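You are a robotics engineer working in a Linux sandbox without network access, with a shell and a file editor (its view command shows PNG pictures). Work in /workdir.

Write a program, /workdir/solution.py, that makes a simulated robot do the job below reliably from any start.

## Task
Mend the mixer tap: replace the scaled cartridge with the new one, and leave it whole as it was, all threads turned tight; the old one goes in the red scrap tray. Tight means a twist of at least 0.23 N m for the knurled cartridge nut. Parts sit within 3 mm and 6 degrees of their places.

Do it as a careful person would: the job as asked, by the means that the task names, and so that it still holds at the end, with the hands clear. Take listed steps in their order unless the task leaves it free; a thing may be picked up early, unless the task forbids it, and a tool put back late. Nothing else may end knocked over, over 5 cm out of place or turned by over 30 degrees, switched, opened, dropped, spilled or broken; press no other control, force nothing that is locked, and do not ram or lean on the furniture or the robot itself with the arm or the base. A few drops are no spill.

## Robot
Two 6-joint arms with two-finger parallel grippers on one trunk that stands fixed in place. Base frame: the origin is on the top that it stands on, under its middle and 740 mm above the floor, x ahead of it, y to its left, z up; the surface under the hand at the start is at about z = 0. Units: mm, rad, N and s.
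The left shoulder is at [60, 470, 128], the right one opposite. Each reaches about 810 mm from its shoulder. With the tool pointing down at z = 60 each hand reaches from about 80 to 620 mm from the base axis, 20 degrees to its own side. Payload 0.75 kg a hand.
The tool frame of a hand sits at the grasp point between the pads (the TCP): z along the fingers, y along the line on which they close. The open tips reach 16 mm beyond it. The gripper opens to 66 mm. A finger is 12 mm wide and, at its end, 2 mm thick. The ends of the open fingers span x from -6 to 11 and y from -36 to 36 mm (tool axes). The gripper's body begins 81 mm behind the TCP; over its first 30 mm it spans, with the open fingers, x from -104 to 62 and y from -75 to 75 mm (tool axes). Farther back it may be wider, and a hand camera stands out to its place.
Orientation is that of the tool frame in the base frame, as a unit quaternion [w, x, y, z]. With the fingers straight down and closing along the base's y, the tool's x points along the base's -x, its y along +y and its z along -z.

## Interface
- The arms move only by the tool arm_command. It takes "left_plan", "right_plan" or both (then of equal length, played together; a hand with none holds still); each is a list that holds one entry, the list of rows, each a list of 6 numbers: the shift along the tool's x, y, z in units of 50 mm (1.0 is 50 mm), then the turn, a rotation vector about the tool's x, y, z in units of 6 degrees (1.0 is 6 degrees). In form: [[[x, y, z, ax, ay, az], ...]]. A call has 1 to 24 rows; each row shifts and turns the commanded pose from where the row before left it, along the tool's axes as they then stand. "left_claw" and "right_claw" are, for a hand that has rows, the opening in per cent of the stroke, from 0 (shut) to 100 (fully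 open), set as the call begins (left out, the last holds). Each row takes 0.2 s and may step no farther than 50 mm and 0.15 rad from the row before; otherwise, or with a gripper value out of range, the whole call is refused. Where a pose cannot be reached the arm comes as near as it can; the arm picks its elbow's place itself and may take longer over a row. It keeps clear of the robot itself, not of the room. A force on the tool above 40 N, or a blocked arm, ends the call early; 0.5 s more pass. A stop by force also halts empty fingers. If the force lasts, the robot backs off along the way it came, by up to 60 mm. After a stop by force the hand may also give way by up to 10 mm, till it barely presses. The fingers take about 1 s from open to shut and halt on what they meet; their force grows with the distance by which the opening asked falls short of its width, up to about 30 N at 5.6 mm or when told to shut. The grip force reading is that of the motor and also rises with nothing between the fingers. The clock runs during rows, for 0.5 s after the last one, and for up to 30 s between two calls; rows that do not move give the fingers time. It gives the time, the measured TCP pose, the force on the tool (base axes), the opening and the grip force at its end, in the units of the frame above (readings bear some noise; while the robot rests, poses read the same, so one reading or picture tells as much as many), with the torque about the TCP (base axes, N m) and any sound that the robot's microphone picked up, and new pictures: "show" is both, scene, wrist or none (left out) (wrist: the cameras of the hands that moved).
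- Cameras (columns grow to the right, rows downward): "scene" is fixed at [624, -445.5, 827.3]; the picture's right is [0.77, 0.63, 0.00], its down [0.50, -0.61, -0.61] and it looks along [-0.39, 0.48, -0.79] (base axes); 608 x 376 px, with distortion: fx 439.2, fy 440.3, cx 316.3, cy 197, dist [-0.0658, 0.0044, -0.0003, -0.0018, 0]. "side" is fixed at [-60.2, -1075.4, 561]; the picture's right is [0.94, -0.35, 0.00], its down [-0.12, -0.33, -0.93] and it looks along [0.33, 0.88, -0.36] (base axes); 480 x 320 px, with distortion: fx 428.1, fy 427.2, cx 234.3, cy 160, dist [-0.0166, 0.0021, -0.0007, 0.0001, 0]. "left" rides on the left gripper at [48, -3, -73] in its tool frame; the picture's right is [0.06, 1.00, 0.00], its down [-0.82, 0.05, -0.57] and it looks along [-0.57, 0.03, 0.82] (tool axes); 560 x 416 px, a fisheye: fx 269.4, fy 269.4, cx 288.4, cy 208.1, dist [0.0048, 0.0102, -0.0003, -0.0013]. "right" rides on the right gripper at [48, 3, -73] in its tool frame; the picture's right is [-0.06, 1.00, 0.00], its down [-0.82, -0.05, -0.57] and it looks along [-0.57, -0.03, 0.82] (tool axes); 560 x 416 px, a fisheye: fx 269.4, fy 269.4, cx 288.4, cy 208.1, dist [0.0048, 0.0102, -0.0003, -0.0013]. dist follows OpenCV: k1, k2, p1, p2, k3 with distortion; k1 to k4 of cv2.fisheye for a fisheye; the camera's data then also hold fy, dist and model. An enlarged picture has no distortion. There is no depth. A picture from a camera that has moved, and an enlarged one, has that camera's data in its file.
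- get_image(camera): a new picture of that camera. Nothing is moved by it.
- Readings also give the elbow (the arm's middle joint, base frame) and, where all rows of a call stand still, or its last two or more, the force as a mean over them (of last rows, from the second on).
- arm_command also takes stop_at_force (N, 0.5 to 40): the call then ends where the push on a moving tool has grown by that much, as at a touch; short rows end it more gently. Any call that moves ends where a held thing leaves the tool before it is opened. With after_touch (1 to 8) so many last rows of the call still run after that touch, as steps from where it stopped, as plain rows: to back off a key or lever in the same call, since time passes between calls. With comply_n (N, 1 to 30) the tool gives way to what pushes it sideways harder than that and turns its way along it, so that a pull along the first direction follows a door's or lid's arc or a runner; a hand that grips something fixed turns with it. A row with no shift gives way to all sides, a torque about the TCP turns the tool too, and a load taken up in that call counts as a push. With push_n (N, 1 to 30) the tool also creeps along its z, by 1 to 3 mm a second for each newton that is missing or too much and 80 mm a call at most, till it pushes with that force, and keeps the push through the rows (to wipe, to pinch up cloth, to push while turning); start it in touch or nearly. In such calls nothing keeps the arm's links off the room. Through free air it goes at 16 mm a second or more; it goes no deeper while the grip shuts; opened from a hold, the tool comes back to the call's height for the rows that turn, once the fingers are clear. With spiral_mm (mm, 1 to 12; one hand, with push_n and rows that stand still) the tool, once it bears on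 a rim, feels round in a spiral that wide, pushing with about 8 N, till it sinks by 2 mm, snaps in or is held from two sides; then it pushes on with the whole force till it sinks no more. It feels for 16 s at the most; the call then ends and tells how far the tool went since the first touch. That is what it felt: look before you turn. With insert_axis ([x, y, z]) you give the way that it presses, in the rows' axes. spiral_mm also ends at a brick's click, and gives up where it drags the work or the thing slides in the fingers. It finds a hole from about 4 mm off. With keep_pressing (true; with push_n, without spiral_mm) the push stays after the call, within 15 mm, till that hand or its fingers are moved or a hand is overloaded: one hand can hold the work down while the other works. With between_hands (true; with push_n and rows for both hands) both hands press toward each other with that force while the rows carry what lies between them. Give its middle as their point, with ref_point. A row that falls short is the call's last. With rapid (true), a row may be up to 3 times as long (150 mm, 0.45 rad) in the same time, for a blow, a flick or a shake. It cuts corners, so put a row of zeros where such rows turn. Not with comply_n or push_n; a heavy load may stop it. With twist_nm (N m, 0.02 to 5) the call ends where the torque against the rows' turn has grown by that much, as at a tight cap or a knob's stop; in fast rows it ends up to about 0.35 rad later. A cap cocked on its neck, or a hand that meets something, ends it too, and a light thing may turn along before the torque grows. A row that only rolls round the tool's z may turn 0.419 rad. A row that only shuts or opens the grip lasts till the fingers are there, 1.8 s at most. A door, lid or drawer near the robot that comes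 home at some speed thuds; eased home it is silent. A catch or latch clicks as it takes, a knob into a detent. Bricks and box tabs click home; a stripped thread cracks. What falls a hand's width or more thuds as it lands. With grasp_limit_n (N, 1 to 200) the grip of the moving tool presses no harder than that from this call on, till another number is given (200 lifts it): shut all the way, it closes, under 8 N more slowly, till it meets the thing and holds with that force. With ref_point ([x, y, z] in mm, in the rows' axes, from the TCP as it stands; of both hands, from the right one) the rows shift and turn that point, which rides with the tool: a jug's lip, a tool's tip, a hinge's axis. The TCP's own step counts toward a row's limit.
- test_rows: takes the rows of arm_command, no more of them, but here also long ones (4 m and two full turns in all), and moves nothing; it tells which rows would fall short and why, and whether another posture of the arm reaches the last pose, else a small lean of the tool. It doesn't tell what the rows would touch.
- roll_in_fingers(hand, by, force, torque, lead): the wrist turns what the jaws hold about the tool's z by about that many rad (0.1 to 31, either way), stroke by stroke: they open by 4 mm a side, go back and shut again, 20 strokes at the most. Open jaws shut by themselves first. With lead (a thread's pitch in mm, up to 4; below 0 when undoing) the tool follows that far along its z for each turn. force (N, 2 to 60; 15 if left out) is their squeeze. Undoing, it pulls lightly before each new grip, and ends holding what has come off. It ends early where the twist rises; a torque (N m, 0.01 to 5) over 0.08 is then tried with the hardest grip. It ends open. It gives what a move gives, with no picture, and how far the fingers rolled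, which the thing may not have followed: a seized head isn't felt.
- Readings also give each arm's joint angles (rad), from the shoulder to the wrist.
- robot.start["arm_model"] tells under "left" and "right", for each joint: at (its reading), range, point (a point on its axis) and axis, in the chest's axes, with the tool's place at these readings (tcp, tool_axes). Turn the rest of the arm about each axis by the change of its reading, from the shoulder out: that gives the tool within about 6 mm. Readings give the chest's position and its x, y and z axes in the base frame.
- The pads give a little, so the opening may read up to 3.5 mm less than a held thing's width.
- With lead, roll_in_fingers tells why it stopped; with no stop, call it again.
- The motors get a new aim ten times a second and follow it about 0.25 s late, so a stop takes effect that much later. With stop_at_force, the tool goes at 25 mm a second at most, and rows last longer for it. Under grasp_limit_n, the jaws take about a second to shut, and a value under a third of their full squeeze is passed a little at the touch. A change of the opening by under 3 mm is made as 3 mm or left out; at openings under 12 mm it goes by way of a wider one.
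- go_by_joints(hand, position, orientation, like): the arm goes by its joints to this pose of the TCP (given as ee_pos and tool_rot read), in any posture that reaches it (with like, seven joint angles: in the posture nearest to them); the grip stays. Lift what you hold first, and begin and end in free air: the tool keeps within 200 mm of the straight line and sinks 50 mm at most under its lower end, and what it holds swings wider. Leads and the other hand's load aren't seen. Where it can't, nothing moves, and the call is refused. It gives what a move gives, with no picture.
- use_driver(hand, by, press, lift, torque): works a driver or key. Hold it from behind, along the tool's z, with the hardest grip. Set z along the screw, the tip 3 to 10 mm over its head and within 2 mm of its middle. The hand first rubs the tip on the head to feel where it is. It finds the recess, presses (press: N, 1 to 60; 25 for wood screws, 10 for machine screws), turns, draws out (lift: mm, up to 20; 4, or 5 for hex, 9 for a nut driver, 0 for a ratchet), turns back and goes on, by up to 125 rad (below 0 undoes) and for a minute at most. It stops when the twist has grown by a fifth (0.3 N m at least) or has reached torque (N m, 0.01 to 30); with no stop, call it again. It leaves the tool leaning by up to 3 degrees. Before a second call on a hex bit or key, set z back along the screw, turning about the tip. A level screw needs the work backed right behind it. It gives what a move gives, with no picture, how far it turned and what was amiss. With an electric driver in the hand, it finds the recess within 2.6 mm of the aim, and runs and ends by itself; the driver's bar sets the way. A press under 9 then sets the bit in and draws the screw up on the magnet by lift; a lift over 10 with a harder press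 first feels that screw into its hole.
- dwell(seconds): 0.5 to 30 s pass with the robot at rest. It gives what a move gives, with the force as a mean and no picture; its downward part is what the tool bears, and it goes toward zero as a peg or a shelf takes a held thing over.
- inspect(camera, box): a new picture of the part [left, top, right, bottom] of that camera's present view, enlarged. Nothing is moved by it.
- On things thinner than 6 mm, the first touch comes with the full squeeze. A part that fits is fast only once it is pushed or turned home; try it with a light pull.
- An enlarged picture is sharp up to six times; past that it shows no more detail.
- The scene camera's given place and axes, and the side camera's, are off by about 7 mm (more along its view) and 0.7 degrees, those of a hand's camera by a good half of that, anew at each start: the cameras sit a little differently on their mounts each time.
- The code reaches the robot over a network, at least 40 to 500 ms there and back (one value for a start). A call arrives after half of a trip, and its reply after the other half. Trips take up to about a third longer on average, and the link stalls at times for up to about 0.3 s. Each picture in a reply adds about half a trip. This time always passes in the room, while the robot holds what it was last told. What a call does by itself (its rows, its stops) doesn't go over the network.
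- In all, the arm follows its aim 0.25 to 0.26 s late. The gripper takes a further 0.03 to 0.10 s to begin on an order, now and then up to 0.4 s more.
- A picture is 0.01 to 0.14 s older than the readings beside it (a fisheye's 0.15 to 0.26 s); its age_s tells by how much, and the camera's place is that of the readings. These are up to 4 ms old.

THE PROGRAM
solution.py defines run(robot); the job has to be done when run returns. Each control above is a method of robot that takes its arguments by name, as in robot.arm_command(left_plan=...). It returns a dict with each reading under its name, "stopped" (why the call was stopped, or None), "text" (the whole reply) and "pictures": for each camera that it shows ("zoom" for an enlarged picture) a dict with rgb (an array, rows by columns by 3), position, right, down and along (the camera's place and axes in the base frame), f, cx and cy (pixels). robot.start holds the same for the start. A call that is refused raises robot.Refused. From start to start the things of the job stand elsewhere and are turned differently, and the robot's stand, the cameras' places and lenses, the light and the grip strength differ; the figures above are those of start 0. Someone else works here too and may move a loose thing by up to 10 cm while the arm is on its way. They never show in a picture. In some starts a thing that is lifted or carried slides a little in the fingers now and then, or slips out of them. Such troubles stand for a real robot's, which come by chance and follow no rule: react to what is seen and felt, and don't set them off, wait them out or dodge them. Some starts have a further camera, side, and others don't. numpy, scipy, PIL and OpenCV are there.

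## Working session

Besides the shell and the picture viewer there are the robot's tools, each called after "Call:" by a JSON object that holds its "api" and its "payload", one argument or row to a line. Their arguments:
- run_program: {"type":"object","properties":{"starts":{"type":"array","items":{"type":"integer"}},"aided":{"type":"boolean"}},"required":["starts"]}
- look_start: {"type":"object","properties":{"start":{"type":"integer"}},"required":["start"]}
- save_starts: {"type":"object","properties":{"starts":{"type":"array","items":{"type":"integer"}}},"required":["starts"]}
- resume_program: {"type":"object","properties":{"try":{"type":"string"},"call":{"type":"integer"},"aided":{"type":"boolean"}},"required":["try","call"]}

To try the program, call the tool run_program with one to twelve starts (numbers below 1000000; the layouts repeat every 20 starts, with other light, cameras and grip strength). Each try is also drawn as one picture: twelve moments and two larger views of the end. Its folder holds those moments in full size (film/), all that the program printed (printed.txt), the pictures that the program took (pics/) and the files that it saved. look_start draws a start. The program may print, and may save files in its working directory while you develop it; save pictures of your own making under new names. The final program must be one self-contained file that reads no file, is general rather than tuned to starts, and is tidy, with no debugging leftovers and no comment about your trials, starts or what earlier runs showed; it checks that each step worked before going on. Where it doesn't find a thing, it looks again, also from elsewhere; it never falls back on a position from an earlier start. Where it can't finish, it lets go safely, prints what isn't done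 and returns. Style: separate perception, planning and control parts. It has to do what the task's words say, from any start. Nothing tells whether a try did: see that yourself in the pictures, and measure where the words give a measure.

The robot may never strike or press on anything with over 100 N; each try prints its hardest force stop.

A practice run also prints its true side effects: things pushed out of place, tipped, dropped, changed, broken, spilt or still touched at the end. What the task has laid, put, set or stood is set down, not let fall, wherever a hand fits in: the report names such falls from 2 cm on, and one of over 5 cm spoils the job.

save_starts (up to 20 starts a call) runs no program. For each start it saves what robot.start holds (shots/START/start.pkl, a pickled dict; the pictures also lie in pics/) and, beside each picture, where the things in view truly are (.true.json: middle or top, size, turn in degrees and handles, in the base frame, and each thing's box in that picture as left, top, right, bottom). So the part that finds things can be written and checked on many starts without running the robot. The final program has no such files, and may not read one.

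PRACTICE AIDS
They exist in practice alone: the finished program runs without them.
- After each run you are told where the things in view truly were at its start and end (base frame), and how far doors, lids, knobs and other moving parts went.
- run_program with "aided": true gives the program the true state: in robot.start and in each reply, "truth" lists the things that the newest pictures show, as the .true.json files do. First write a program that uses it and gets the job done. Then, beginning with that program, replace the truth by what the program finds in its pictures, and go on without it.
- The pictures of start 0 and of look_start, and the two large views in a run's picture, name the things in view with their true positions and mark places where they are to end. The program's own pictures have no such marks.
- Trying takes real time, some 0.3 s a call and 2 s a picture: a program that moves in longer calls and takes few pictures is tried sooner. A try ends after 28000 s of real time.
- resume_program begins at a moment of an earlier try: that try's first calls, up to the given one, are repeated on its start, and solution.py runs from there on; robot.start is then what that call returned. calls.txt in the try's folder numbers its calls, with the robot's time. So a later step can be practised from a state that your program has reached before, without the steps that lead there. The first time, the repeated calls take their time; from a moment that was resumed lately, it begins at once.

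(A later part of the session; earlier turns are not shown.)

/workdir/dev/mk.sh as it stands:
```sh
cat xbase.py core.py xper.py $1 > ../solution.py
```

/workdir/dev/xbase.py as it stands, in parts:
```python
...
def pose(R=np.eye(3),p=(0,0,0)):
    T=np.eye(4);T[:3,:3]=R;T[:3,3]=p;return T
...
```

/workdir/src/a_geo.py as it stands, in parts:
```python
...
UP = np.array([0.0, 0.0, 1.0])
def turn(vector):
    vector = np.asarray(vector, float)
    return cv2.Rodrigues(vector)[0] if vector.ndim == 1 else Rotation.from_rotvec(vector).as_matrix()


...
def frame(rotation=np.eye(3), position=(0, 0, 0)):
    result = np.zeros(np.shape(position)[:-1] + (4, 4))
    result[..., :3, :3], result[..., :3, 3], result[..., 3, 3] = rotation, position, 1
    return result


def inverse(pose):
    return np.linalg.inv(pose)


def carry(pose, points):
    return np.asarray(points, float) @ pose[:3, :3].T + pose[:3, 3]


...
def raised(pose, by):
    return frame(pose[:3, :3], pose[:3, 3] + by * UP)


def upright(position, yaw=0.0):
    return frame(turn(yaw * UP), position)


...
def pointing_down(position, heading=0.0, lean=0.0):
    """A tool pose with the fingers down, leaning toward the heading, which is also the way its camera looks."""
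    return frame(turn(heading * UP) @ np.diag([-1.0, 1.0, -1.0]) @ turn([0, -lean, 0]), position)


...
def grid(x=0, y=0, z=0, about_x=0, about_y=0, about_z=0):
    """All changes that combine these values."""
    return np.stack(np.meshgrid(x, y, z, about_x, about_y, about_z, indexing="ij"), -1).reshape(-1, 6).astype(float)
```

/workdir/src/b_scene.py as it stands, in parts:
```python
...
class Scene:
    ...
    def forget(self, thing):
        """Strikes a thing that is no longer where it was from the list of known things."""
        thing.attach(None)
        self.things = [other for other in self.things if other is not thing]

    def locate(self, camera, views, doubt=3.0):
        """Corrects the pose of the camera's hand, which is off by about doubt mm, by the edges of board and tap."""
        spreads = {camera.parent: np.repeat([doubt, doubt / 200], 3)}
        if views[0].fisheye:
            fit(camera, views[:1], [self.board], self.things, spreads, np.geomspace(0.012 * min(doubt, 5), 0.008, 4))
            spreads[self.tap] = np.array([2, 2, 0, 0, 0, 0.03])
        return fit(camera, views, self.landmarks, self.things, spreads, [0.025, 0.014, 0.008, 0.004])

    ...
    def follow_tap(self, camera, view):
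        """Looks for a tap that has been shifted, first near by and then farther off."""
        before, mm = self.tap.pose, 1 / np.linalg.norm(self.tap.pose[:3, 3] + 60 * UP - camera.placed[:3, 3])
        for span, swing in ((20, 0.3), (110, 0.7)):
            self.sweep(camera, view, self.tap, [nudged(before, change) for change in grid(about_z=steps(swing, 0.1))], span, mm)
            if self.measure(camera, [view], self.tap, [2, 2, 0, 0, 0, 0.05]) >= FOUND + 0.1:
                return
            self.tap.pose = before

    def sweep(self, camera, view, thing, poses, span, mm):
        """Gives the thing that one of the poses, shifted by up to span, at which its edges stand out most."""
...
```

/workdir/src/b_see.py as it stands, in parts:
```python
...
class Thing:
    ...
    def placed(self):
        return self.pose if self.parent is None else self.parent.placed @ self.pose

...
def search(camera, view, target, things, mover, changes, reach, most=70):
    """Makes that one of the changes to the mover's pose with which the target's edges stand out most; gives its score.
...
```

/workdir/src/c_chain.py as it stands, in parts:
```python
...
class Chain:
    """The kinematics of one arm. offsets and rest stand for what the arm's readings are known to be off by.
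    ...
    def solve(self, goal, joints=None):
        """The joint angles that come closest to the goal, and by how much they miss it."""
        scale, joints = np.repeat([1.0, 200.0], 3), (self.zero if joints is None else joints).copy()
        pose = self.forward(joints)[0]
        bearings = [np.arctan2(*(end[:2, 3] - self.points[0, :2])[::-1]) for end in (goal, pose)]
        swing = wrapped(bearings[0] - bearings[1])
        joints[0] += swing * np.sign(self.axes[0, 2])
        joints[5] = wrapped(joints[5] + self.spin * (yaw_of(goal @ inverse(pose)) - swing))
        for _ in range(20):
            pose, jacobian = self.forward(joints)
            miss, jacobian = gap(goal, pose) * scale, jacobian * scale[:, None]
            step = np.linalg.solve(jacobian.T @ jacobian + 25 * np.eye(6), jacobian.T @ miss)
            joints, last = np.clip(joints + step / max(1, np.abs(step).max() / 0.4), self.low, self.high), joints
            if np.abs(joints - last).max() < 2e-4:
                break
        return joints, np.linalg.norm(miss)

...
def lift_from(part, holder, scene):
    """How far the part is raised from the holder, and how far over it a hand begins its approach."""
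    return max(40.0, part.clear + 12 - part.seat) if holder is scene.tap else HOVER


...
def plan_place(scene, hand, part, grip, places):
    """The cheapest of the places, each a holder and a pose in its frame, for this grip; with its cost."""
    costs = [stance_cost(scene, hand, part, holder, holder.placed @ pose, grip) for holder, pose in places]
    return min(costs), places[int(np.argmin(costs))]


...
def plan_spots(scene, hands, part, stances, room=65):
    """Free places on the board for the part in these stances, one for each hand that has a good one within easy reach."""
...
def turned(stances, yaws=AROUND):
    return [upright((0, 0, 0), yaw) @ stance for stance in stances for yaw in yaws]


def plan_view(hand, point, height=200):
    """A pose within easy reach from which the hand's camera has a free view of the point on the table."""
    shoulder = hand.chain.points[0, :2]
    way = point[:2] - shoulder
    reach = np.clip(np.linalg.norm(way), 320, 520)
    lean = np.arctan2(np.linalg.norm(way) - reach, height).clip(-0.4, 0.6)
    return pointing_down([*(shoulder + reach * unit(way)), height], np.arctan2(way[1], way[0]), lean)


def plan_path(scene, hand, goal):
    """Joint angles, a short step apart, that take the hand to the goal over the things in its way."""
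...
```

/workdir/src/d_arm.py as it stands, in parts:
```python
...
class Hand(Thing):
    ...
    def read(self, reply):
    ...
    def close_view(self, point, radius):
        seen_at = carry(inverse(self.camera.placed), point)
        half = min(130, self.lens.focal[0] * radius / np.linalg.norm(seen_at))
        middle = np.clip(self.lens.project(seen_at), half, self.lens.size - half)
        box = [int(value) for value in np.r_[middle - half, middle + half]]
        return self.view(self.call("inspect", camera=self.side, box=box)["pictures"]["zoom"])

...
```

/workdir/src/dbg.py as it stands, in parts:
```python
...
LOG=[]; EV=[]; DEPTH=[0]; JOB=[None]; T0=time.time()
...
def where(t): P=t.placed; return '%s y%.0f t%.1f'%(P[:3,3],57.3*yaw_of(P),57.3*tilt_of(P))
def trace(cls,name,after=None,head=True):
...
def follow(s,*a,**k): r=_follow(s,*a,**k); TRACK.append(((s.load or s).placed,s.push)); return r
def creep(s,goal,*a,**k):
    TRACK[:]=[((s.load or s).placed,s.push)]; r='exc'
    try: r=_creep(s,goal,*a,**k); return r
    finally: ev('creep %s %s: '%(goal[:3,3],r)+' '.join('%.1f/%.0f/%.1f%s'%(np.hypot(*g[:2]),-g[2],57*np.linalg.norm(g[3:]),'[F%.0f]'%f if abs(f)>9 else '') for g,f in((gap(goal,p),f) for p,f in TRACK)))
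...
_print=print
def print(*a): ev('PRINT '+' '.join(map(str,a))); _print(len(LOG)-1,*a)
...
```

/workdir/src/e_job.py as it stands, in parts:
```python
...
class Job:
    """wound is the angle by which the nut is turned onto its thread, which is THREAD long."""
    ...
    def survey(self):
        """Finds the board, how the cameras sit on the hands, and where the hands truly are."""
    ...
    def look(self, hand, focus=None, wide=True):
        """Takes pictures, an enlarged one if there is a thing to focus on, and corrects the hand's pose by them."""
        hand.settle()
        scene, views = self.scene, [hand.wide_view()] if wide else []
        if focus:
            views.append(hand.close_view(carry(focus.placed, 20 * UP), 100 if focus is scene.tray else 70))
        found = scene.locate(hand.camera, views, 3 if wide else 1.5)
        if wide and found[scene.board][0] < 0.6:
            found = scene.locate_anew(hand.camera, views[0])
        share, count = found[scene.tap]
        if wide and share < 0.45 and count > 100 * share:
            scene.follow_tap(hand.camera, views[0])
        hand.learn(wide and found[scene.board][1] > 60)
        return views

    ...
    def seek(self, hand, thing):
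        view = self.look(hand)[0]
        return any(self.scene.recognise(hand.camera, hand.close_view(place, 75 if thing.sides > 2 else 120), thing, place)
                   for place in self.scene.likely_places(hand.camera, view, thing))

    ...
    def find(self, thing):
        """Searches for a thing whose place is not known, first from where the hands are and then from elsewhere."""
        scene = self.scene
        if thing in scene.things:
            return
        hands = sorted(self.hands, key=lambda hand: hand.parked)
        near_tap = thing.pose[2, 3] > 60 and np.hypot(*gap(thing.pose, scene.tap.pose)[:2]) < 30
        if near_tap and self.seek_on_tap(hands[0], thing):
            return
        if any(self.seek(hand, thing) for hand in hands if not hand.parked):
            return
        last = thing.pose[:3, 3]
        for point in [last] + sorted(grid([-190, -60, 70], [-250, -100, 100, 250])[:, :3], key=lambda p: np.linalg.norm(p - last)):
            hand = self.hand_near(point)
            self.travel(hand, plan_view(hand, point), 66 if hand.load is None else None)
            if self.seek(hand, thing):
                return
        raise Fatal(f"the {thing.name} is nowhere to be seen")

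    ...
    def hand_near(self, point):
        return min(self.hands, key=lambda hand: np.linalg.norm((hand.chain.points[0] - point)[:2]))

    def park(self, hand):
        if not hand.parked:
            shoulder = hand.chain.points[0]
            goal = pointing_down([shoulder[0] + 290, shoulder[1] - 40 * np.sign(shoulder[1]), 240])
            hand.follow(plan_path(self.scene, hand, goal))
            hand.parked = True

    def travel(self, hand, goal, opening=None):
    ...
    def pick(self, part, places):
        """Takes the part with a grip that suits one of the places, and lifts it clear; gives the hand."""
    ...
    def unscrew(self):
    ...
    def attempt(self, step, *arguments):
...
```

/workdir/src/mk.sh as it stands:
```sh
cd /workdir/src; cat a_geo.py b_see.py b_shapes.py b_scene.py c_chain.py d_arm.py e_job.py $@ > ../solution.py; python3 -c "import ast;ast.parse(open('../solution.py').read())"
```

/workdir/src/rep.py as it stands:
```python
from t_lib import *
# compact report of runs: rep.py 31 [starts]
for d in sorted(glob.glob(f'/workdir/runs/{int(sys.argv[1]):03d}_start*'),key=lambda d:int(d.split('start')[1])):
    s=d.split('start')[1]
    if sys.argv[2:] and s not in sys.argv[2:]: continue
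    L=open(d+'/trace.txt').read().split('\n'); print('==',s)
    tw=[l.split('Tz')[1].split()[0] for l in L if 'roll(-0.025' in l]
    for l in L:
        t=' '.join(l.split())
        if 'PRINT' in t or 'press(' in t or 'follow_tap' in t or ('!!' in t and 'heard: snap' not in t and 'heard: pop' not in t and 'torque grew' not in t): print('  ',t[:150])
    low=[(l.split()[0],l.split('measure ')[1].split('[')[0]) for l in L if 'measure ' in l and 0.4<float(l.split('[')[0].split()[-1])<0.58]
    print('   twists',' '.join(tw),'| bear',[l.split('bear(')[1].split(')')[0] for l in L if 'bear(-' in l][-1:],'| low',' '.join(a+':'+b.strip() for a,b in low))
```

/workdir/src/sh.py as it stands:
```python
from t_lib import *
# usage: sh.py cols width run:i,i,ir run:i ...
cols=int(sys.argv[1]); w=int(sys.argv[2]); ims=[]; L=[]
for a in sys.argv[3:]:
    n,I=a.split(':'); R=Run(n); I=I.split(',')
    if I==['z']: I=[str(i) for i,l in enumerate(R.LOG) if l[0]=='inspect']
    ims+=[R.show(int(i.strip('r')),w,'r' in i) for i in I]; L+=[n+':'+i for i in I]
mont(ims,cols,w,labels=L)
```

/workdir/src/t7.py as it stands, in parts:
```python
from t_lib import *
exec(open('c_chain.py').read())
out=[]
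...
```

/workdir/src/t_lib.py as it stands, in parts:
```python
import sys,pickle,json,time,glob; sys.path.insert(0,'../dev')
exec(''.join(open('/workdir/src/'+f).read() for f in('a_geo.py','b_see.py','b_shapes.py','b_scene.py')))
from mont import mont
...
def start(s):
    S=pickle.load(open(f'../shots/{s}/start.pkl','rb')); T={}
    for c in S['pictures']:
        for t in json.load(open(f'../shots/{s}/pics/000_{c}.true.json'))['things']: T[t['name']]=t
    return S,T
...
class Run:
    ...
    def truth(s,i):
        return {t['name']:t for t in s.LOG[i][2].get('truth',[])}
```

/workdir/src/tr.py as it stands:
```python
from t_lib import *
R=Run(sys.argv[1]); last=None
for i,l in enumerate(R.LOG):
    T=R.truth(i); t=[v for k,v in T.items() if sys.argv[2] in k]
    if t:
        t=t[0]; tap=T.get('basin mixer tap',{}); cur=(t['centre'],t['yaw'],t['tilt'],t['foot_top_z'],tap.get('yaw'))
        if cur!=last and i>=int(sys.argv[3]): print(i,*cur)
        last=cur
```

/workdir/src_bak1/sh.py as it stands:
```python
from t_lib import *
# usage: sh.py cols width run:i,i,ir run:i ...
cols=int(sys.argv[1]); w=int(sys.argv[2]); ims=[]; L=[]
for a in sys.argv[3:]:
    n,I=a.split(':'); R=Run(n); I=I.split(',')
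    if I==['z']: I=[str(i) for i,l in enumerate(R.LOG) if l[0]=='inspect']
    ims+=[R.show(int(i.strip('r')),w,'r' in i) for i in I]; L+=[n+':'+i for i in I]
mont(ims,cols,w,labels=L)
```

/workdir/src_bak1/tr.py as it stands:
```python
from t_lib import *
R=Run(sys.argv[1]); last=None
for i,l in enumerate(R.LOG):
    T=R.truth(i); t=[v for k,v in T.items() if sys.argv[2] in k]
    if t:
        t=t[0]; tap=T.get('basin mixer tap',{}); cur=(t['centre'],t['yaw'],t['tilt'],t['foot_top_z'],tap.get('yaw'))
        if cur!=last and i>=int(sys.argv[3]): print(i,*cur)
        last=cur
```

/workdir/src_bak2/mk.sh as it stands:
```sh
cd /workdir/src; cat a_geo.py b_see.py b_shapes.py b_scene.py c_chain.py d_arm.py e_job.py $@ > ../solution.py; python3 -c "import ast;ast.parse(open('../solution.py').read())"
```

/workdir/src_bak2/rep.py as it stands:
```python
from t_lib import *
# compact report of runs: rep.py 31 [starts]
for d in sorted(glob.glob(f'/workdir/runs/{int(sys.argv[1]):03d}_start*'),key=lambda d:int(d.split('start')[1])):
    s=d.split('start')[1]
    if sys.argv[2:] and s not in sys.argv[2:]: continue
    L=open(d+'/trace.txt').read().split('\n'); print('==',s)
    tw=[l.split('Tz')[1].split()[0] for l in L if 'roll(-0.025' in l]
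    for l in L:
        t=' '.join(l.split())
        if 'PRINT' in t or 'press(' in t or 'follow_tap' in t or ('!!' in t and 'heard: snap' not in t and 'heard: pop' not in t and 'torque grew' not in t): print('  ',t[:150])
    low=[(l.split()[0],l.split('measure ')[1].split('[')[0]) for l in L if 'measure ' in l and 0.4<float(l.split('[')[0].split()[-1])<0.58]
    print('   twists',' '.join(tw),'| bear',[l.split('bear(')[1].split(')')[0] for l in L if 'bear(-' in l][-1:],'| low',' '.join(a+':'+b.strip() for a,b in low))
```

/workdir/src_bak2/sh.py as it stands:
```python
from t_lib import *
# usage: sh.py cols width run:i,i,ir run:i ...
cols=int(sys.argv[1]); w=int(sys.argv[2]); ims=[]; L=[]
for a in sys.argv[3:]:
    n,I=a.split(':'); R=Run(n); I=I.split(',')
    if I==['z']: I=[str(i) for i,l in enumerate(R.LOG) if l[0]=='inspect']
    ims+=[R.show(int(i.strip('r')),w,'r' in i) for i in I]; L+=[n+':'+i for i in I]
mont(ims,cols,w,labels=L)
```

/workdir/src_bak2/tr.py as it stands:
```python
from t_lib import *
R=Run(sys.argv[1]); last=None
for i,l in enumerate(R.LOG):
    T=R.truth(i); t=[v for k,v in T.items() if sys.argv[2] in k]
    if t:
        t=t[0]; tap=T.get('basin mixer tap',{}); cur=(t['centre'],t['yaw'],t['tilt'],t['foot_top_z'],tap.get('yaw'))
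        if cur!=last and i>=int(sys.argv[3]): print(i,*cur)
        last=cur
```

```bash
cd /workdir/src; python3 rep.py 32 40 47 48 51 53 59 | grep -v "cannot reach" | cut -c1-200; awk '$1>=38 && $1<=62' ../runs/032_start51/trace.txt | cut -c1-170; for x in "47 nut 200" "51 cover 0" "51 lever 100" "59 cover 100"; do set -- $x; echo $x; python3 tr.py 32_$1 $2 $3 | head -3; done
```

```text
== 40
   340 follow_tap(camera)
   503 PRINT The tap is mended.
   514 PRINT The hands could not be withdrawn.
   twists 0.18 0.17 0.18 0.08 0.28 0.33 0.36 0.39 | bear ['-14'] | low 
== 47
   287 PRINT Trouble: the nut is not where it was
   499 !! the left tool went since the first touch: [1.0, 2.9, -12.8] | stopped in row 8 (left hand): it sank and bears again, or is held from two sides;
   499 press(6) {'spiral_mm': 3} [ 5.2 5.7 145. ] y3 t1.9
   525 PRINT The tap is mended.
   twists 0.18 0.32 0.41 | bear ['-18'] | low 6:new cartridge 0.47 71:cover 0.57 297:nut 0.52
== 48
   496 PRINT The tap is mended.
   twists 0.23 0.34 0.39 | bear ['-16'] | low 
== 51
   49 PRINT Trouble: the cover is not where it was
   54 follow_tap(camera)
   450 PRINT Trouble: the lever is not where it was
   516 PRINT The tap is mended.
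   twists 0.24 0.32 0.42 | bear ['-18'] | low 49:cover 0.43 54:cover 0.41 54:cover 0.56 54:cover 0.47 54:cover 0.54 54:cover 0.47
== 53
   489 PRINT The tap is mended.
   twists 0.25 0.34 0.40 | bear ['-18'] | low 
== 59
   399 PRINT Trouble: the cover is not where it was
   520 PRINT The tap is mended.
   twists 0.17 0.34 0.32 0.29 0.24 0.28 0.21 0.23 0.42 0.45 | bear ['-14'] | low 6:new cartridge 0.42 273:nut 0.57 403:cover 0.48
38   creep [ 41.2 159.7  45.7] True: 0.0/-18/0.0 0.3/-8/1.1 1.7/-0/1.5
40   creep [ 40.6 161.3  82.5] True: 0.0/-37/0.0 3.8/-2/0.3 0.8/2/0.4
42   locate z b 1.00/34 t 0.00/0 d[-0.1  0.  -0.1 -0.   0.   0. ] tap [ 0.  -0.8] 0.1
42   measure lever 0.85 [ 40.  159.9   8.7] y-0 t0.6 d[-0.   0.   0.   0.   0.  -0.4]
42 move(cover)
42   pick(cover)
42     approach(right hand,cover,[ 0.  3. 30.])
46       travel(right hand,[  0.    2.2 201. ],66) miss [ 1.4 -1.7  0.6  0.5  0.6 -0.3] q [ 1.24  0.38  1.16 -0.    1.6  -0.35]
49       locate W b 0.86/142 t 0.48/225 d[-2.2 -2.7 -4.9  1.1  0.8 -0. ] tap [ 1.8 -0.6] -0.2
49       measure cover 0.43 [  1.8  -0.6 107. ] y-0 t0.0 d[0. 0. 0. 0. 0. 0.]
49 PRINT Trouble: the cover is not where it was
49 recover()
50   set_fingers(66) -> 66.0 at [ -3.1   1.5 195.6]
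50 seek_on_tap(right hand,cover)
51   travel(right hand,[  1.8  -0.6 215. ]) miss [-2.3 -0.7 -2.  -0.5  0.3  0. ] q [ 1.23  0.13  1.48 -0.01  1.16 -0.01]
54   locate W b 0.97/214 t 0.43/159 d[-1.8 -3.5  1.1  0.1 -0.4 -0. ] tap [ 1.3 -1.8] -0.2
54   follow_tap(camera)
54     measure tap 0.88 [1.6 2.6 0. ] y-0 t0.0 d[0.3 0.5 0.  0.  0.  0. ]
54   = [1.6 2.6 0. ] y-0 t0.0
54   measure cover 0.41 [  1.6   2.6 120.5] y-0 t16.2 d[0. 0. 0. 0. 0. 0.]
54   measure cover 0.56 [  2.6  -0.  108.2] y-0 t9.1 d[  1.1  -2.6 -12.3   2.4   0.2  -0. ]
54   measure cover 0.47 [  1.6   2.6 120.5] y-0 t16.2 d[0. 0. 0. 0. 0. 0.]
54   measure cover 0.54 [  4.3   3.9 107.4] y-0 t5.5 d[  2.7   1.3 -13.1   0.5   6.   -0. ]
54   measure cover 0.76 [  2.    3.6 107.9] y-0 t0.9 d[  0.5   1.  -12.6   0.5   0.8   0. ]
54   measure cover 0.58 [  1.5   5.4 104.8] y-0 t7.1 d[ -0.1   2.8 -15.7  -3.   -5.    0. ]
54   measure cover 0.47 [  1.6   2.6 120.5] y-0 t16.2 d[0. 0. 0. 0. 0. 0.]
54   measure cover 0.63 [  2.1   4.7 108.2] y-0 t4.8 d[  0.6   2.  -12.3  -6.7   0.4   0. ]
54   measure cover 0.59 [  0.4   5.9 106.7] y-0 t8.0 d[ -1.2   3.2 -13.8  -7.2  -4.6   0. ]
54 move(cover)
54   pick(cover)
54     approach(right hand,cover,[ 0.  3. 30.])
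55       travel(right hand,[  2.1   6.6 201.9],66) miss [-0.2  1.   2.9  0.7 -0.2  0.3] q [ 1.23  0.44  1.06 -0.    1.66 -0.34]
58       locate W b 0.98/168 t 0.92/442 d[-3.7 -2.8 -2.3  0.2 -0.6  0.2] tap [0.1 0.7] -0.1
58       measure cover 0.81 [ -0.1   1.8 107.3] y-0 t0.1 d[-0.7  0.1 -0.6 -0.4 -0.7  0. ]
61       creep [ -0.1   4.8 155.3] True: 2.3/42/0.5 0.8/23/0.5 0.3/4/1.0 0.4/-1/0.9
47 nut 200
207 [281.0, 290.0, 22.0] 122.0 0 [9.0, 35.0] -88.0
224 [281.0, 291.0, 22.0] 122.0 0 [9.0, 35.0] -88.0
286 [271.0, 202.0, 22.0] 122.0 0 [9.0, 35.0] -88.0
51 cover 0
0 [220.0, -20.0, 124.0] -90.0 0 [107.0, 141.0] -90.0
22 [220.0, -19.0, 124.0] -90.0 0 [107.0, 141.0] -90.0
43 [220.0, -19.0, 124.0] -90.0 0 [107.0, 141.0] None
51 lever 100
158 [230.0, 140.0, 20.0] -90.0 0 [9.0, 31.0] None
159 [230.0, 140.0, 20.0] -90.0 0 [9.0, 31.0] -90.0
199 [230.0, 140.0, 20.0] -90.0 0 [9.0, 31.0] None
59 cover 100
228 [430.0, -260.0, 26.0] -90.0 0 [9.0, 43.0] None
229 [430.0, -260.0, 26.0] -90.0 0 [9.0, 43.0] -90.0
317 [430.0, -260.0, 26.0] -90.0 0 [9.0, 43.0] None
```

```bash
cd /workdir/src; head -12 ../runs/032_start51/trace.txt | cut -c1-150; python3 sh.py 3 620 32_51:48,49,53 32_47:296,297,6; awk '$1>=283 && $1<=300' ../runs/032_start47/trace.txt | cut -c1-150;  awk '$1>=488 && $1<=500' ../runs/032_start47/trace.txt | cut -c1-250
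```

```text
0 survey()
0   locate W b 1.00/171 t 0.78/183 d[-11.1 -19.1   1.9   2.6  -2.9   0.6] tap [0.9 0.7] -0.2
0   locate W b 1.00/171 t 0.77/180 d[ 0.   0.1 -0.  -0.   0.  -0. ] tap [0.9 0.8] -0.2
0   locate W b 0.99/147 t 0.60/124 d[-3.2 -6.4  4.4  0.1 -0.8 -0.6] tap [1.2 0.5] -0.3
0   locate W b 0.99/147 t 0.60/123 d[-0.9  0.1  0.2 -0.  -0.2 -0. ] tap [1.1 0.6] -0.3
0 seek(left hand,scrap tray)
2   locate W b 1.00/171 t 0.78/183 d[-0.   0.2  0.   0.  -0.  -0. ] tap [0.9 1. ] -0.2
3   measure scrap tray 0.71 [ -65.  -203.7    9. ] y-0 t0.0 d[ 0.   0.3  0.   0.   0.  -0.1]
3   recognise(camera,scrap tray) [ -45. -180.   25.] True
3 seek(left hand,new cartridge)
5   locate W b 1.00/171 t 0.78/185 d[ 0.   0.3 -0.1 -0.   0.  -0. ] tap [0.9 1.2] -0.2
6   measure new cartridge 0.93 [-11.8 224.2   9. ] y35 t0.0 d[ 0.2 -1.8  0.   0.   0.   1.1]
284       travel(left hand,[-37.2 259.4  89.6],64.4) miss [ 1.2  0.7 -1.8  0.6  0.2 -0. ] q [ 0.69 -0.17  2.25 -0.04  0.98  0.23]
287       locate W b 0.97/137 t 0.00/0 d[-0.  -1.2 -0.7 -0.1  0.3  0.2] tap [1.4 2.3] 1.6
287       measure nut 0.00 [-38.8 260.4   9.8] y30 t0.8 d[0. 0. 0. 0. 0. 0.]
287 PRINT Trouble: the nut is not where it was
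287 recover()
288   set_fingers(66) -> 64.7 at [-38.9 257.9  90.4]
288 stand_up(nut)
288   seek(left hand,nut)
290     locate W b 0.98/109 t 0.00/0 d[-0.4  0.4 -0.3  0.  -0.1  0. ] tap [1.4 2.3] 1.6
291     measure nut 0.00 [-96. 151.   9.] y0 t0.0 d[0. 0. 0. 0. 0. 0.]
291     measure nut 0.07 [-53.1 166.8  29. ] y-172 t90.0 d[0. 0. 0. 0. 0. 0.]
291     measure nut 0.00 [-94. 131.  35.] y0 t180.0 d[0. 0. 0. 0. 0. 0.]
291     recognise(camera,nut) [-60. 165.  25.] False
292     measure nut 0.02 [-118.   23.    9.] y0 t0.0 d[0. 0. 0. 0. 0. 0.]
292     measure nut 0.07 [-117.6  -10.    29. ] y92 t90.0 d[0. 0. 0. 0. 0. 0.]
292     measure nut 0.10 [-80. -39.  35.] y0 t180.0 d[0. 0. 0. 0. 0. 0.]
292     recognise(camera,nut) [-96.  -3.  25.] False
293     measure nut 0.01 [-50. 332.   9.] y0 t0.0 d[0. 0. 0. 0. 0. 0.]
293     measure nut 0.12 [-29.6 349.   29. ] y-92 t90.0 d[0. 0. 0. 0. 0. 0.]
293     measure nut 0.04 [-54. 292.  35.] y0 t180.0 d[0. 0. 0. 0. 0. 0.]
293     recognise(camera,nut) [-66. 300.  25.] False
294   travel(left hand,[  0.  229.2 200. ],66) miss [ 0.6 -1.6  5.2 -0.5 -0.4 -0.2] q [ 0.68  0.12  1.56 -0.04  1.77  0.07]
294   seek(left hand,nut)
296     locate W b 0.99/156 t 0.00/0 d[ 1.1 -0.2  1.7 -0.   0.2 -0.3] tap [1.4 2.3] 1.6
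297     measure nut 0.88 [-49.1 172.6   9. ] y0 t0.0 d[-1.1  0.6  0.   0.   0.   0. ]
297     measure nut 0.39 [-52.4 157.2  29. ] y138 t90.0 d[0. 0. 0. 0. 0. 0.]
297     measure nut 0.52 [-49.7 166.8  35. ] y0 t180.0 d[ 0.3 -1.2  0.   0.   0.   0. ]
297     recognise(camera,nut) [-54. 180.  25.] True
297 move(nut)
297   pick(nut)
297     approach(left hand,nut,[ 1.9  0.  24.8])
299       travel(left hand,[-47.2 172.6  88.8],64.4) miss [-0.2 -0.7 -0.  -0.1  0.1 -0. ] q [ 0.95  0.03  2.03 -0.16  1.06  1.08]
491     creep [  4.2   5.3 162. ] True: 1.2/7/1.8 1.1/6/1.6 0.6/5/1.8 0.9/1/2.4 0.8/0/2.6 0.4/0/2.7
498     creep [  4.2   5.3 145.5] False: 0.4/17/2.7 0.3/11/1.2 0.6/11/1.1 0.5/11/1.1 0.8/12/1.3[F10] 0.9/12/1.5[F12] 1.1/11/1.4[F14]
499       !! the left tool went since the first touch: [1.0, 2.9, -12.8] | stopped in row 8 (left hand): it sank and bears again, or is held from two sides; the commanded pose is now the measured one
499     press(6) {'spiral_mm': 3} [  5.2   5.7 145. ] y3 t1.9
500   set_fingers(64) -> 64.2 at [  7.    5.  167.4]
```

View /workdir/v/a.png

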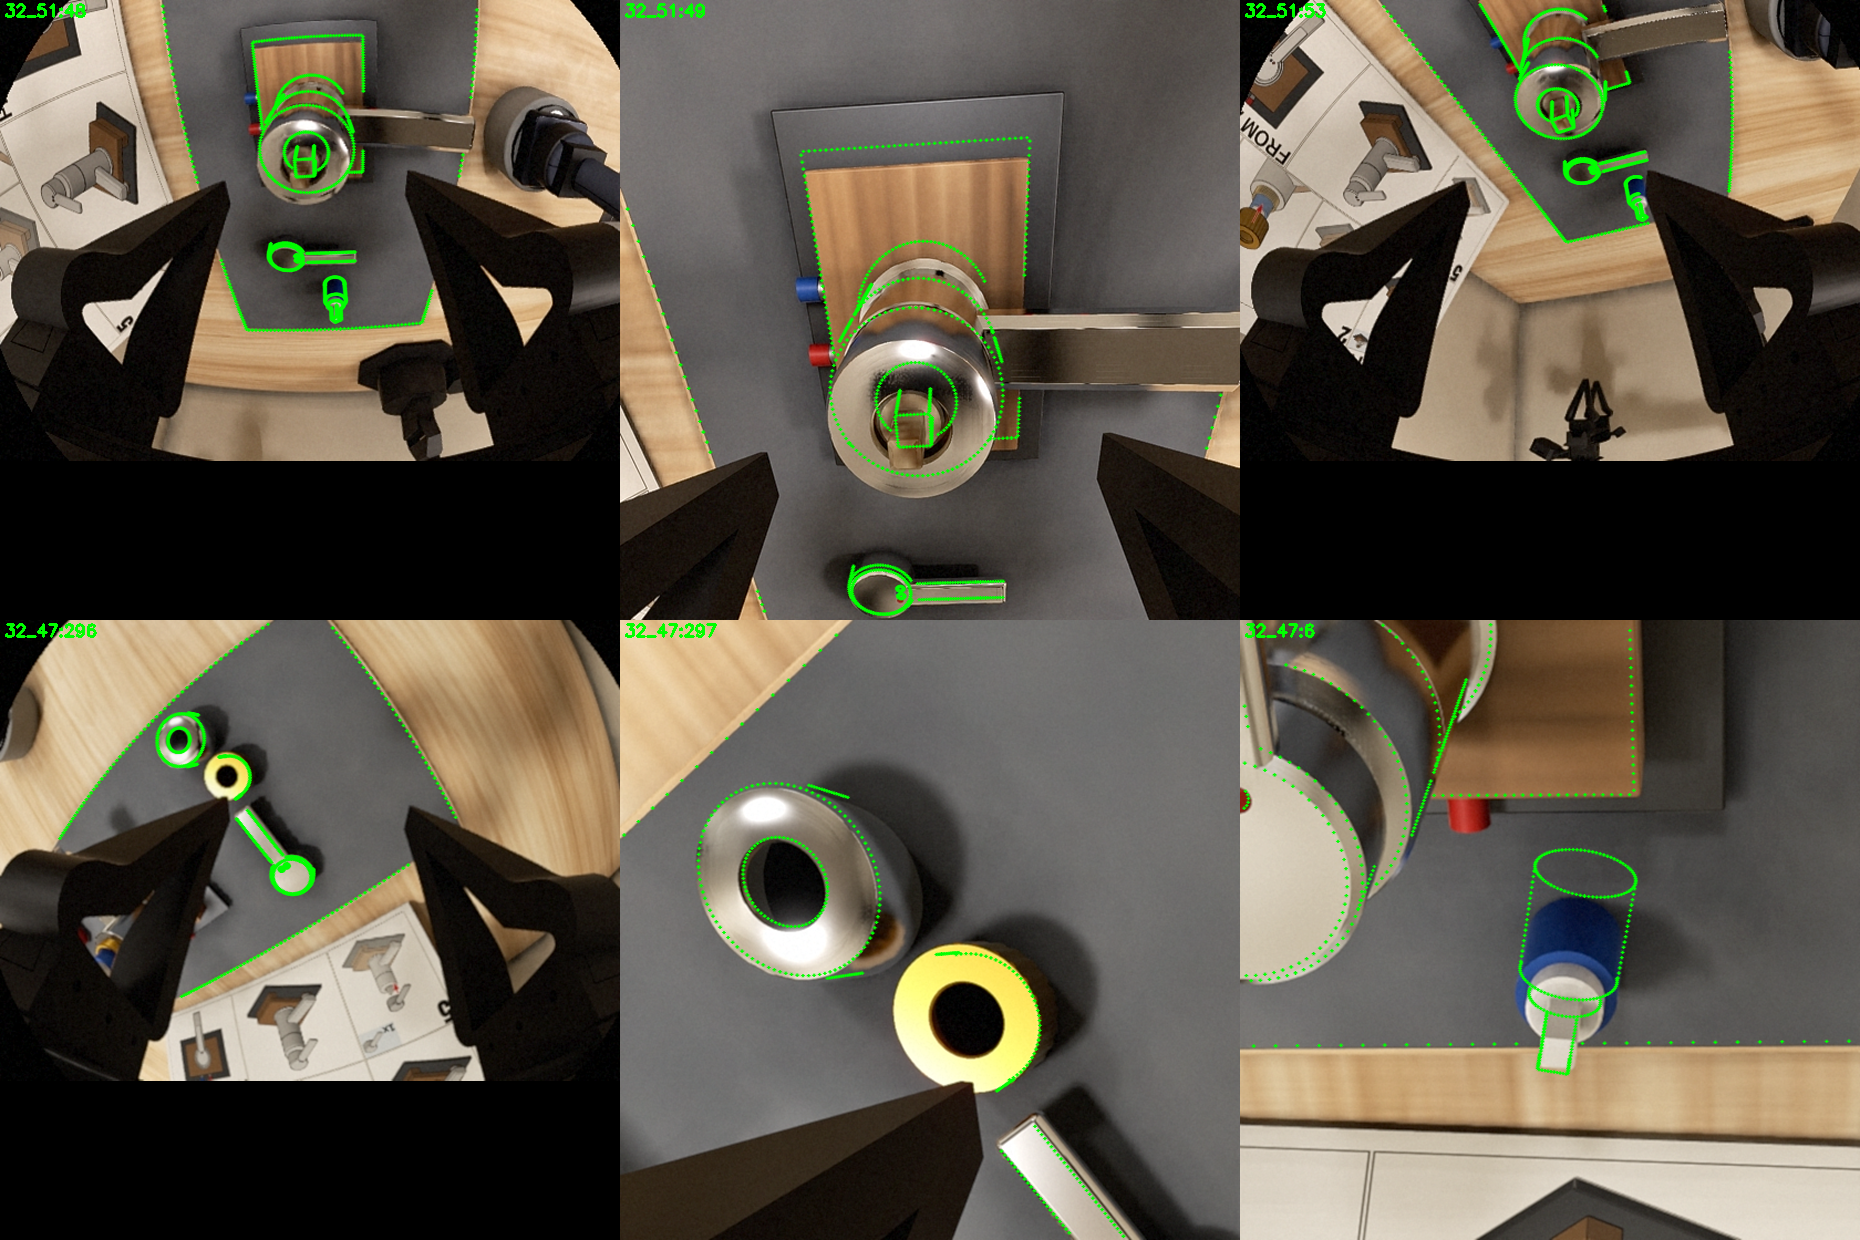

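```bash
cd /workdir/runs; grep -H "slipped\|left the tool\|leaves the tool\|shifted in\|thud" 02*/trace.txt 03*/trace.txt | cut -c1-190; cd ../src; python3 - <<'E'
from t_lib import *
import re
# slides in the fingers: in-hand corrections
for d in sorted(glob.glob('/workdir/runs/03[12]_*')):
    L=[l for l in open(d+'/trace.txt') if 'inhand' in l]
    o=[]
    for l in L:
        v=np.array(re.search(r' d\[(.*?)\]',l).group(1).split(),float)
        if np.abs(v[:3]).max()>2.5 or np.abs(v[3:]).max()>4: o.append(l.split()[0]+':'+l.split('measure ')[1][:5]+str(v))
    print(d[-11:],len(L),' '.join(o))
E
```

```text
024_start13/trace.txt:173       !! stopped in row 1 (left hand): the held thing left the tool; the commanded pose is now the measured one
024_start16/trace.txt:223 PRINT Not done: the old cartridge has shifted in the fingers
025_start16/trace.txt:37       !! heard: thud | stopped in row 18 (left hand): the held thing left the tool; the commanded pose is now the measured one
025_start16/trace.txt:37 PRINT Trying again: the lever slipped out of the fingers
026_start11/trace.txt:86 PRINT Not done: the lever has shifted in the fingers
026_start16/trace.txt:81 PRINT Not done: the lever has shifted in the fingers
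026_start3/trace.txt:79 PRINT Not done: the lever has shifted in the fingers
027_start14/trace.txt:57   !! heard: thud
027_start8/trace.txt:61   !! heard: thud
028_start11/trace.txt:50 PRINT Not done: the lever has shifted in the fingers
028_start14/trace.txt:109 PRINT Not done: the lever has shifted in the fingers
028_start2/trace.txt:48 PRINT Not done: the lever has shifted in the fingers
028_start8/trace.txt:101 PRINT Not done: the lever has shifted in the fingers
029_start21/trace.txt:45 PRINT Not done: the lever has shifted in the fingers
029_start24/trace.txt:45   !! stopped in row 2 (right hand): the held thing left the tool; the commanded pose is now the measured one
029_start24/trace.txt:45 PRINT Not done: the lever slipped out of the fingers
/031_start2 12 260:old c[ 0.8 -0.   3.2  0.2  0.6 -0. ]
031_start24 12 31:lever[-0.7  0.1  3.  -0.   0.6 -1.3]
031_start26 12 
031_start29 12 
032_start40 12 
032_start41 3 
032_start43 4 67:cover[ 0.3 -0.2  2.6  0.3 -1.5 -0. ]
032_start45 4 
032_start47 12 
032_start48 12 
032_start50 2 
032_start51 12 
032_start52 0 
032_start53 12 
032_start55 3 84:cover[ 3.6  0.6  7.9  0.3  2.6 -0. ]
032_start59 12 
```

```bash
cd /workdir/src; cat > ed.py <<'E'
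def sub(f,a,b):
    s=open(f).read(); assert s.count(a)==1,(f,a[:80],s.count(a)); open(f,'w').write(s.replace(a,b))
E
python3 - <<'E'
from ed import sub
sub('c_chain.py','''            step = np.linalg.solve(jacobian.T @ jacobian + 25 * np.eye(6), jacobian.T @ miss)
''','''            for _ in range(2):
                step = np.linalg.solve(jacobian.T @ jacobian + 25 * np.eye(6), jacobian.T @ miss)
                jacobian = jacobian * np.where(step < 0, joints > self.low, joints < self.high)
''')
sub('e_job.py','shoulder[0] + 290','shoulder[0] + 330')
sub('c_chain.py','np.linalg.norm(way), 320, 520','np.linalg.norm(way), 330, 520')
sub('e_job.py','''        if wide and share < 0.45 and count > 100 * share:
            scene.follow_tap(hand.camera, views[0])
''','''        if wide and share < 0.6 and count > 100 * share and scene.follow_tap(hand.camera, views[0]):
            found = scene.locate(hand.camera, views)
''')
sub('b_scene.py','''        """Looks for a tap that has been shifted, first near by and then farther off."""''','''        """Looks for a tap that has been shifted, first near by and then farther off; tells whether it was found."""''')
sub('b_scene.py','''FOUND + 0.1:
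                return
            self.tap.pose = before
''','''FOUND + 0.1:
                return True
            self.tap.pose = before
        return False
''')
sub('e_job.py','''        if any(self.seek(hand, thing) for hand in hands if not hand.parked):''','''        if any(self.seek(hand, thing) for hand in hands if not hand.parked and hand.pose[2, 3] > 170):''')
E
cat > t8.py <<'E'
from t_lib import *
exec(open('c_chain.py').read())
for s in (40,41,51,52,59):
    R=Run(f'32_{s}'); S=R.LOG[0][2]; T=R.truth(0); c=T['cartridge cover']['centre']; base=frame(position=[-c[0],-c[1],0])
    for side in('left','right'):
        class H: chain=Chain(S,side,base)
        sh=H.chain.points[0]; w=[]
        for off in ([0]*6,[0,.04,.04,0,.04,0],[0,-.04,-.04,0,-.04,0],[0,.04,-.04,0,.04,0],[0,-.04,.04,0,.04,0]):
            H.chain.offsets=np.array(off)
            m=[H.chain.solve(plan_view(H,p))[1] for p in grid([-190,-60,70],np.sign(sh[1])*np.array([0,100,250,330]))[:,:3]]
            w.append((round(H.chain.solve(pointing_down([sh[0]+330,sh[1]-40*np.sign(sh[1]),240]))[1],1),round(max(m),1)))
        print(s,side,w)
E
python3 t8.py; cat x4.py
```

```text
40 left [(np.float64(0.0), np.float64(0.0)), (np.float64(0.0), np.float64(0.1)), (np.float64(0.0), np.float64(0.0)), (np.float64(0.0), np.float64(0.0)), (np.float64(0.0), np.float64(0.0))]
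40 right [(np.float64(0.0), np.float64(0.0)), (np.float64(0.0), np.float64(0.0)), (np.float64(0.0), np.float64(0.0)), (np.float64(0.0), np.float64(0.0)), (np.float64(0.0), np.float64(0.0))]
41 left [(np.float64(0.0), np.float64(0.0)), (np.float64(0.0), np.float64(0.0)), (np.float64(0.0), np.float64(0.0)), (np.float64(0.0), np.float64(0.0)), (np.float64(0.0), np.float64(0.0))]
41 right [(np.float64(0.0), np.float64(0.0)), (np.float64(0.0), np.float64(0.0)), (np.float64(0.0), np.float64(0.0)), (np.float64(0.0), np.float64(0.0)), (np.float64(0.0), np.float64(0.0))]
51 left [(np.float64(0.0), np.float64(0.0)), (np.float64(0.0), np.float64(0.0)), (np.float64(0.0), np.float64(0.0)), (np.float64(0.0), np.float64(0.0)), (np.float64(0.0), np.float64(0.0))]
51 right [(np.float64(0.0), np.float64(0.0)), (np.float64(0.0), np.float64(0.0)), (np.float64(0.0), np.float64(0.0)), (np.float64(0.0), np.float64(0.0)), (np.float64(0.0), np.float64(0.0))]
52 left [(np.float64(0.0), np.float64(0.0)), (np.float64(0.0), np.float64(0.0)), (np.float64(0.0), np.float64(0.0)), (np.float64(0.0), np.float64(0.0)), (np.float64(0.0), np.float64(0.0))]
52 right [(np.float64(0.0), np.float64(0.0)), (np.float64(0.0), np.float64(0.0)), (np.float64(0.0), np.float64(0.0)), (np.float64(0.0), np.float64(0.0)), (np.float64(0.0), np.float64(0.0))]
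59 left [(np.float64(0.0), np.float64(0.0)), (np.float64(0.0), np.float64(0.0)), (np.float64(0.0), np.float64(0.0)), (np.float64(0.0), np.float64(0.0)), (np.float64(0.0), np.float64(0.0))]
59 right [(np.float64(0.0), np.float64(0.0)), (np.float64(0.0), np.float64(0.0)), (np.float64(0.0), np.float64(0.0)), (np.float64(0.0), np.float64(0.0)), (np.float64(0.0), np.float64(0.0))]

def tru():
    t={x['name']:x for x in LOG[-1][2].get('truth',[])}; L,T=t.get('mixer lever',{}),t.get('basin mixer tap',{}); return L.get('centre'),L.get('tilt'),T.get('centre'),T.get('yaw'),T.get('tilt')
def jobrun(self):
    scene=self.scene; self.survey(); part=scene.lever
    for pre,up in((0,60),(0,120),(12,140)):
        hand,grip=plan_grip(scene,self.hands,part,[(scene.tap,part.pose)]); self.approach(hand,part,grip); hand.set_fingers(0)
        if pre: hand.bear(pre)
        J=hand.chain.forward(hand.joints)[1]; d=J@(J[2]/hand.STIFFNESS); d*=up/d[2]; R=hand.pose[:3,:3]; hand.heard=''; z=hand.pose[2,3]
        st=hand.run([np.r_[R.T@d[:3],R.T@d[3:]]],rapid=True)
        _print(pre,up,st,hand.heard,'rise %.0f'%(hand.pose[2,3]-z),hand.opening,tru())
        if 'pop' in hand.heard: return
        hand.slack[:]=0; hand.set_fingers(64)
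Job.run=jobrun
```

```bash
cd /workdir/src; cat > x5.py <<'E'

NAMES={'lever':'mixer lever','cover':'cartridge cover','nut':'knurled cartridge nut','old cartridge':'scaled cartridge','new cartridge':'new cartridge'}
def tru(name):
    for l in LOG[::-1][:3]:
        for x in l[2].get('truth',[]):
            if x['name']==NAMES[name]: return x
def jobrun(self):
    scene=self.scene; self.survey(); self.find(scene.tray); self.find(scene.new); rng=np.random.default_rng(int(abs(self.robot.start['left_ee_pos'][0])*100))
    for part in (scene.lever,scene.cover,scene.nut,scene.old,scene.new):
        def one():
            self.find(part)
            if part is scene.nut: self.unscrew()
            places=[(scene.tap,upright(part.seat*UP,y)) for y in part.turns] if part is scene.new else [(scene.tray,raised(s,4)) for s in turned([np.eye(4)])] if part is scene.old else plan_spots(scene,self.hands,part,turned([np.eye(4)],part.turns))
            hand=self.pick(part,places); holder,pose=plan_place(scene,hand,part,inverse(part.pose),places)[1]
            path=plan_path(scene,hand,raised(holder.placed@pose,lift_from(part,holder,scene))@inverse(part.pose))
            k=max(1,int(len(path)*(rng.uniform(.05,.6) if part is scene.new else rng.uniform(.2,.9)))); hand.follow(path[:k]); at=part.placed[:3,3]
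            hand.load=None; scene.forget(part); hand.follow(path[k:k+4],66); hand.creep(raised(hand.pose,max(10,200-hand.pose[2,3])),40); self.robot.dwell(seconds=3)
            self.robot.get_image(camera='scene'); t=tru(part.name)
            if t is None: self.travel(hand,plan_view(hand,at)); self.look(hand); t=tru(part.name)
            if t is None: _print(part.name,'from',at,'lost'); return
            p=carry(hand.base,t['centre']); I=[]
            for hand,dh in((self.hand_near(p),0),(self.hand_near(p),1.6)):
                g=plan_view(hand,p); g=frame(turn(dh*UP)@g[:3,:3],g[:3,3]) if abs(g[2,2])>.97 else g
                self.travel(hand,g,66); self.look(hand); hand.close_view(p,90 if part is scene.lever else 60); I.append(len(LOG)-1)
            t=tru(part.name) or t; _print(part.name[:5],at.round(),'->',carry(hand.base,t['centre']).round(),'tilt',t['tilt'],t['foot_top_z'],I)
            part.pose=upright([p[0],p[1],9]); scene.things.append(part)
        self.attempt(one)
Job.run=jobrun
E
cat dbg.py x5.py > /tmp/x.py; sh mk.sh /tmp/x.py
```

```text
(no output)
```

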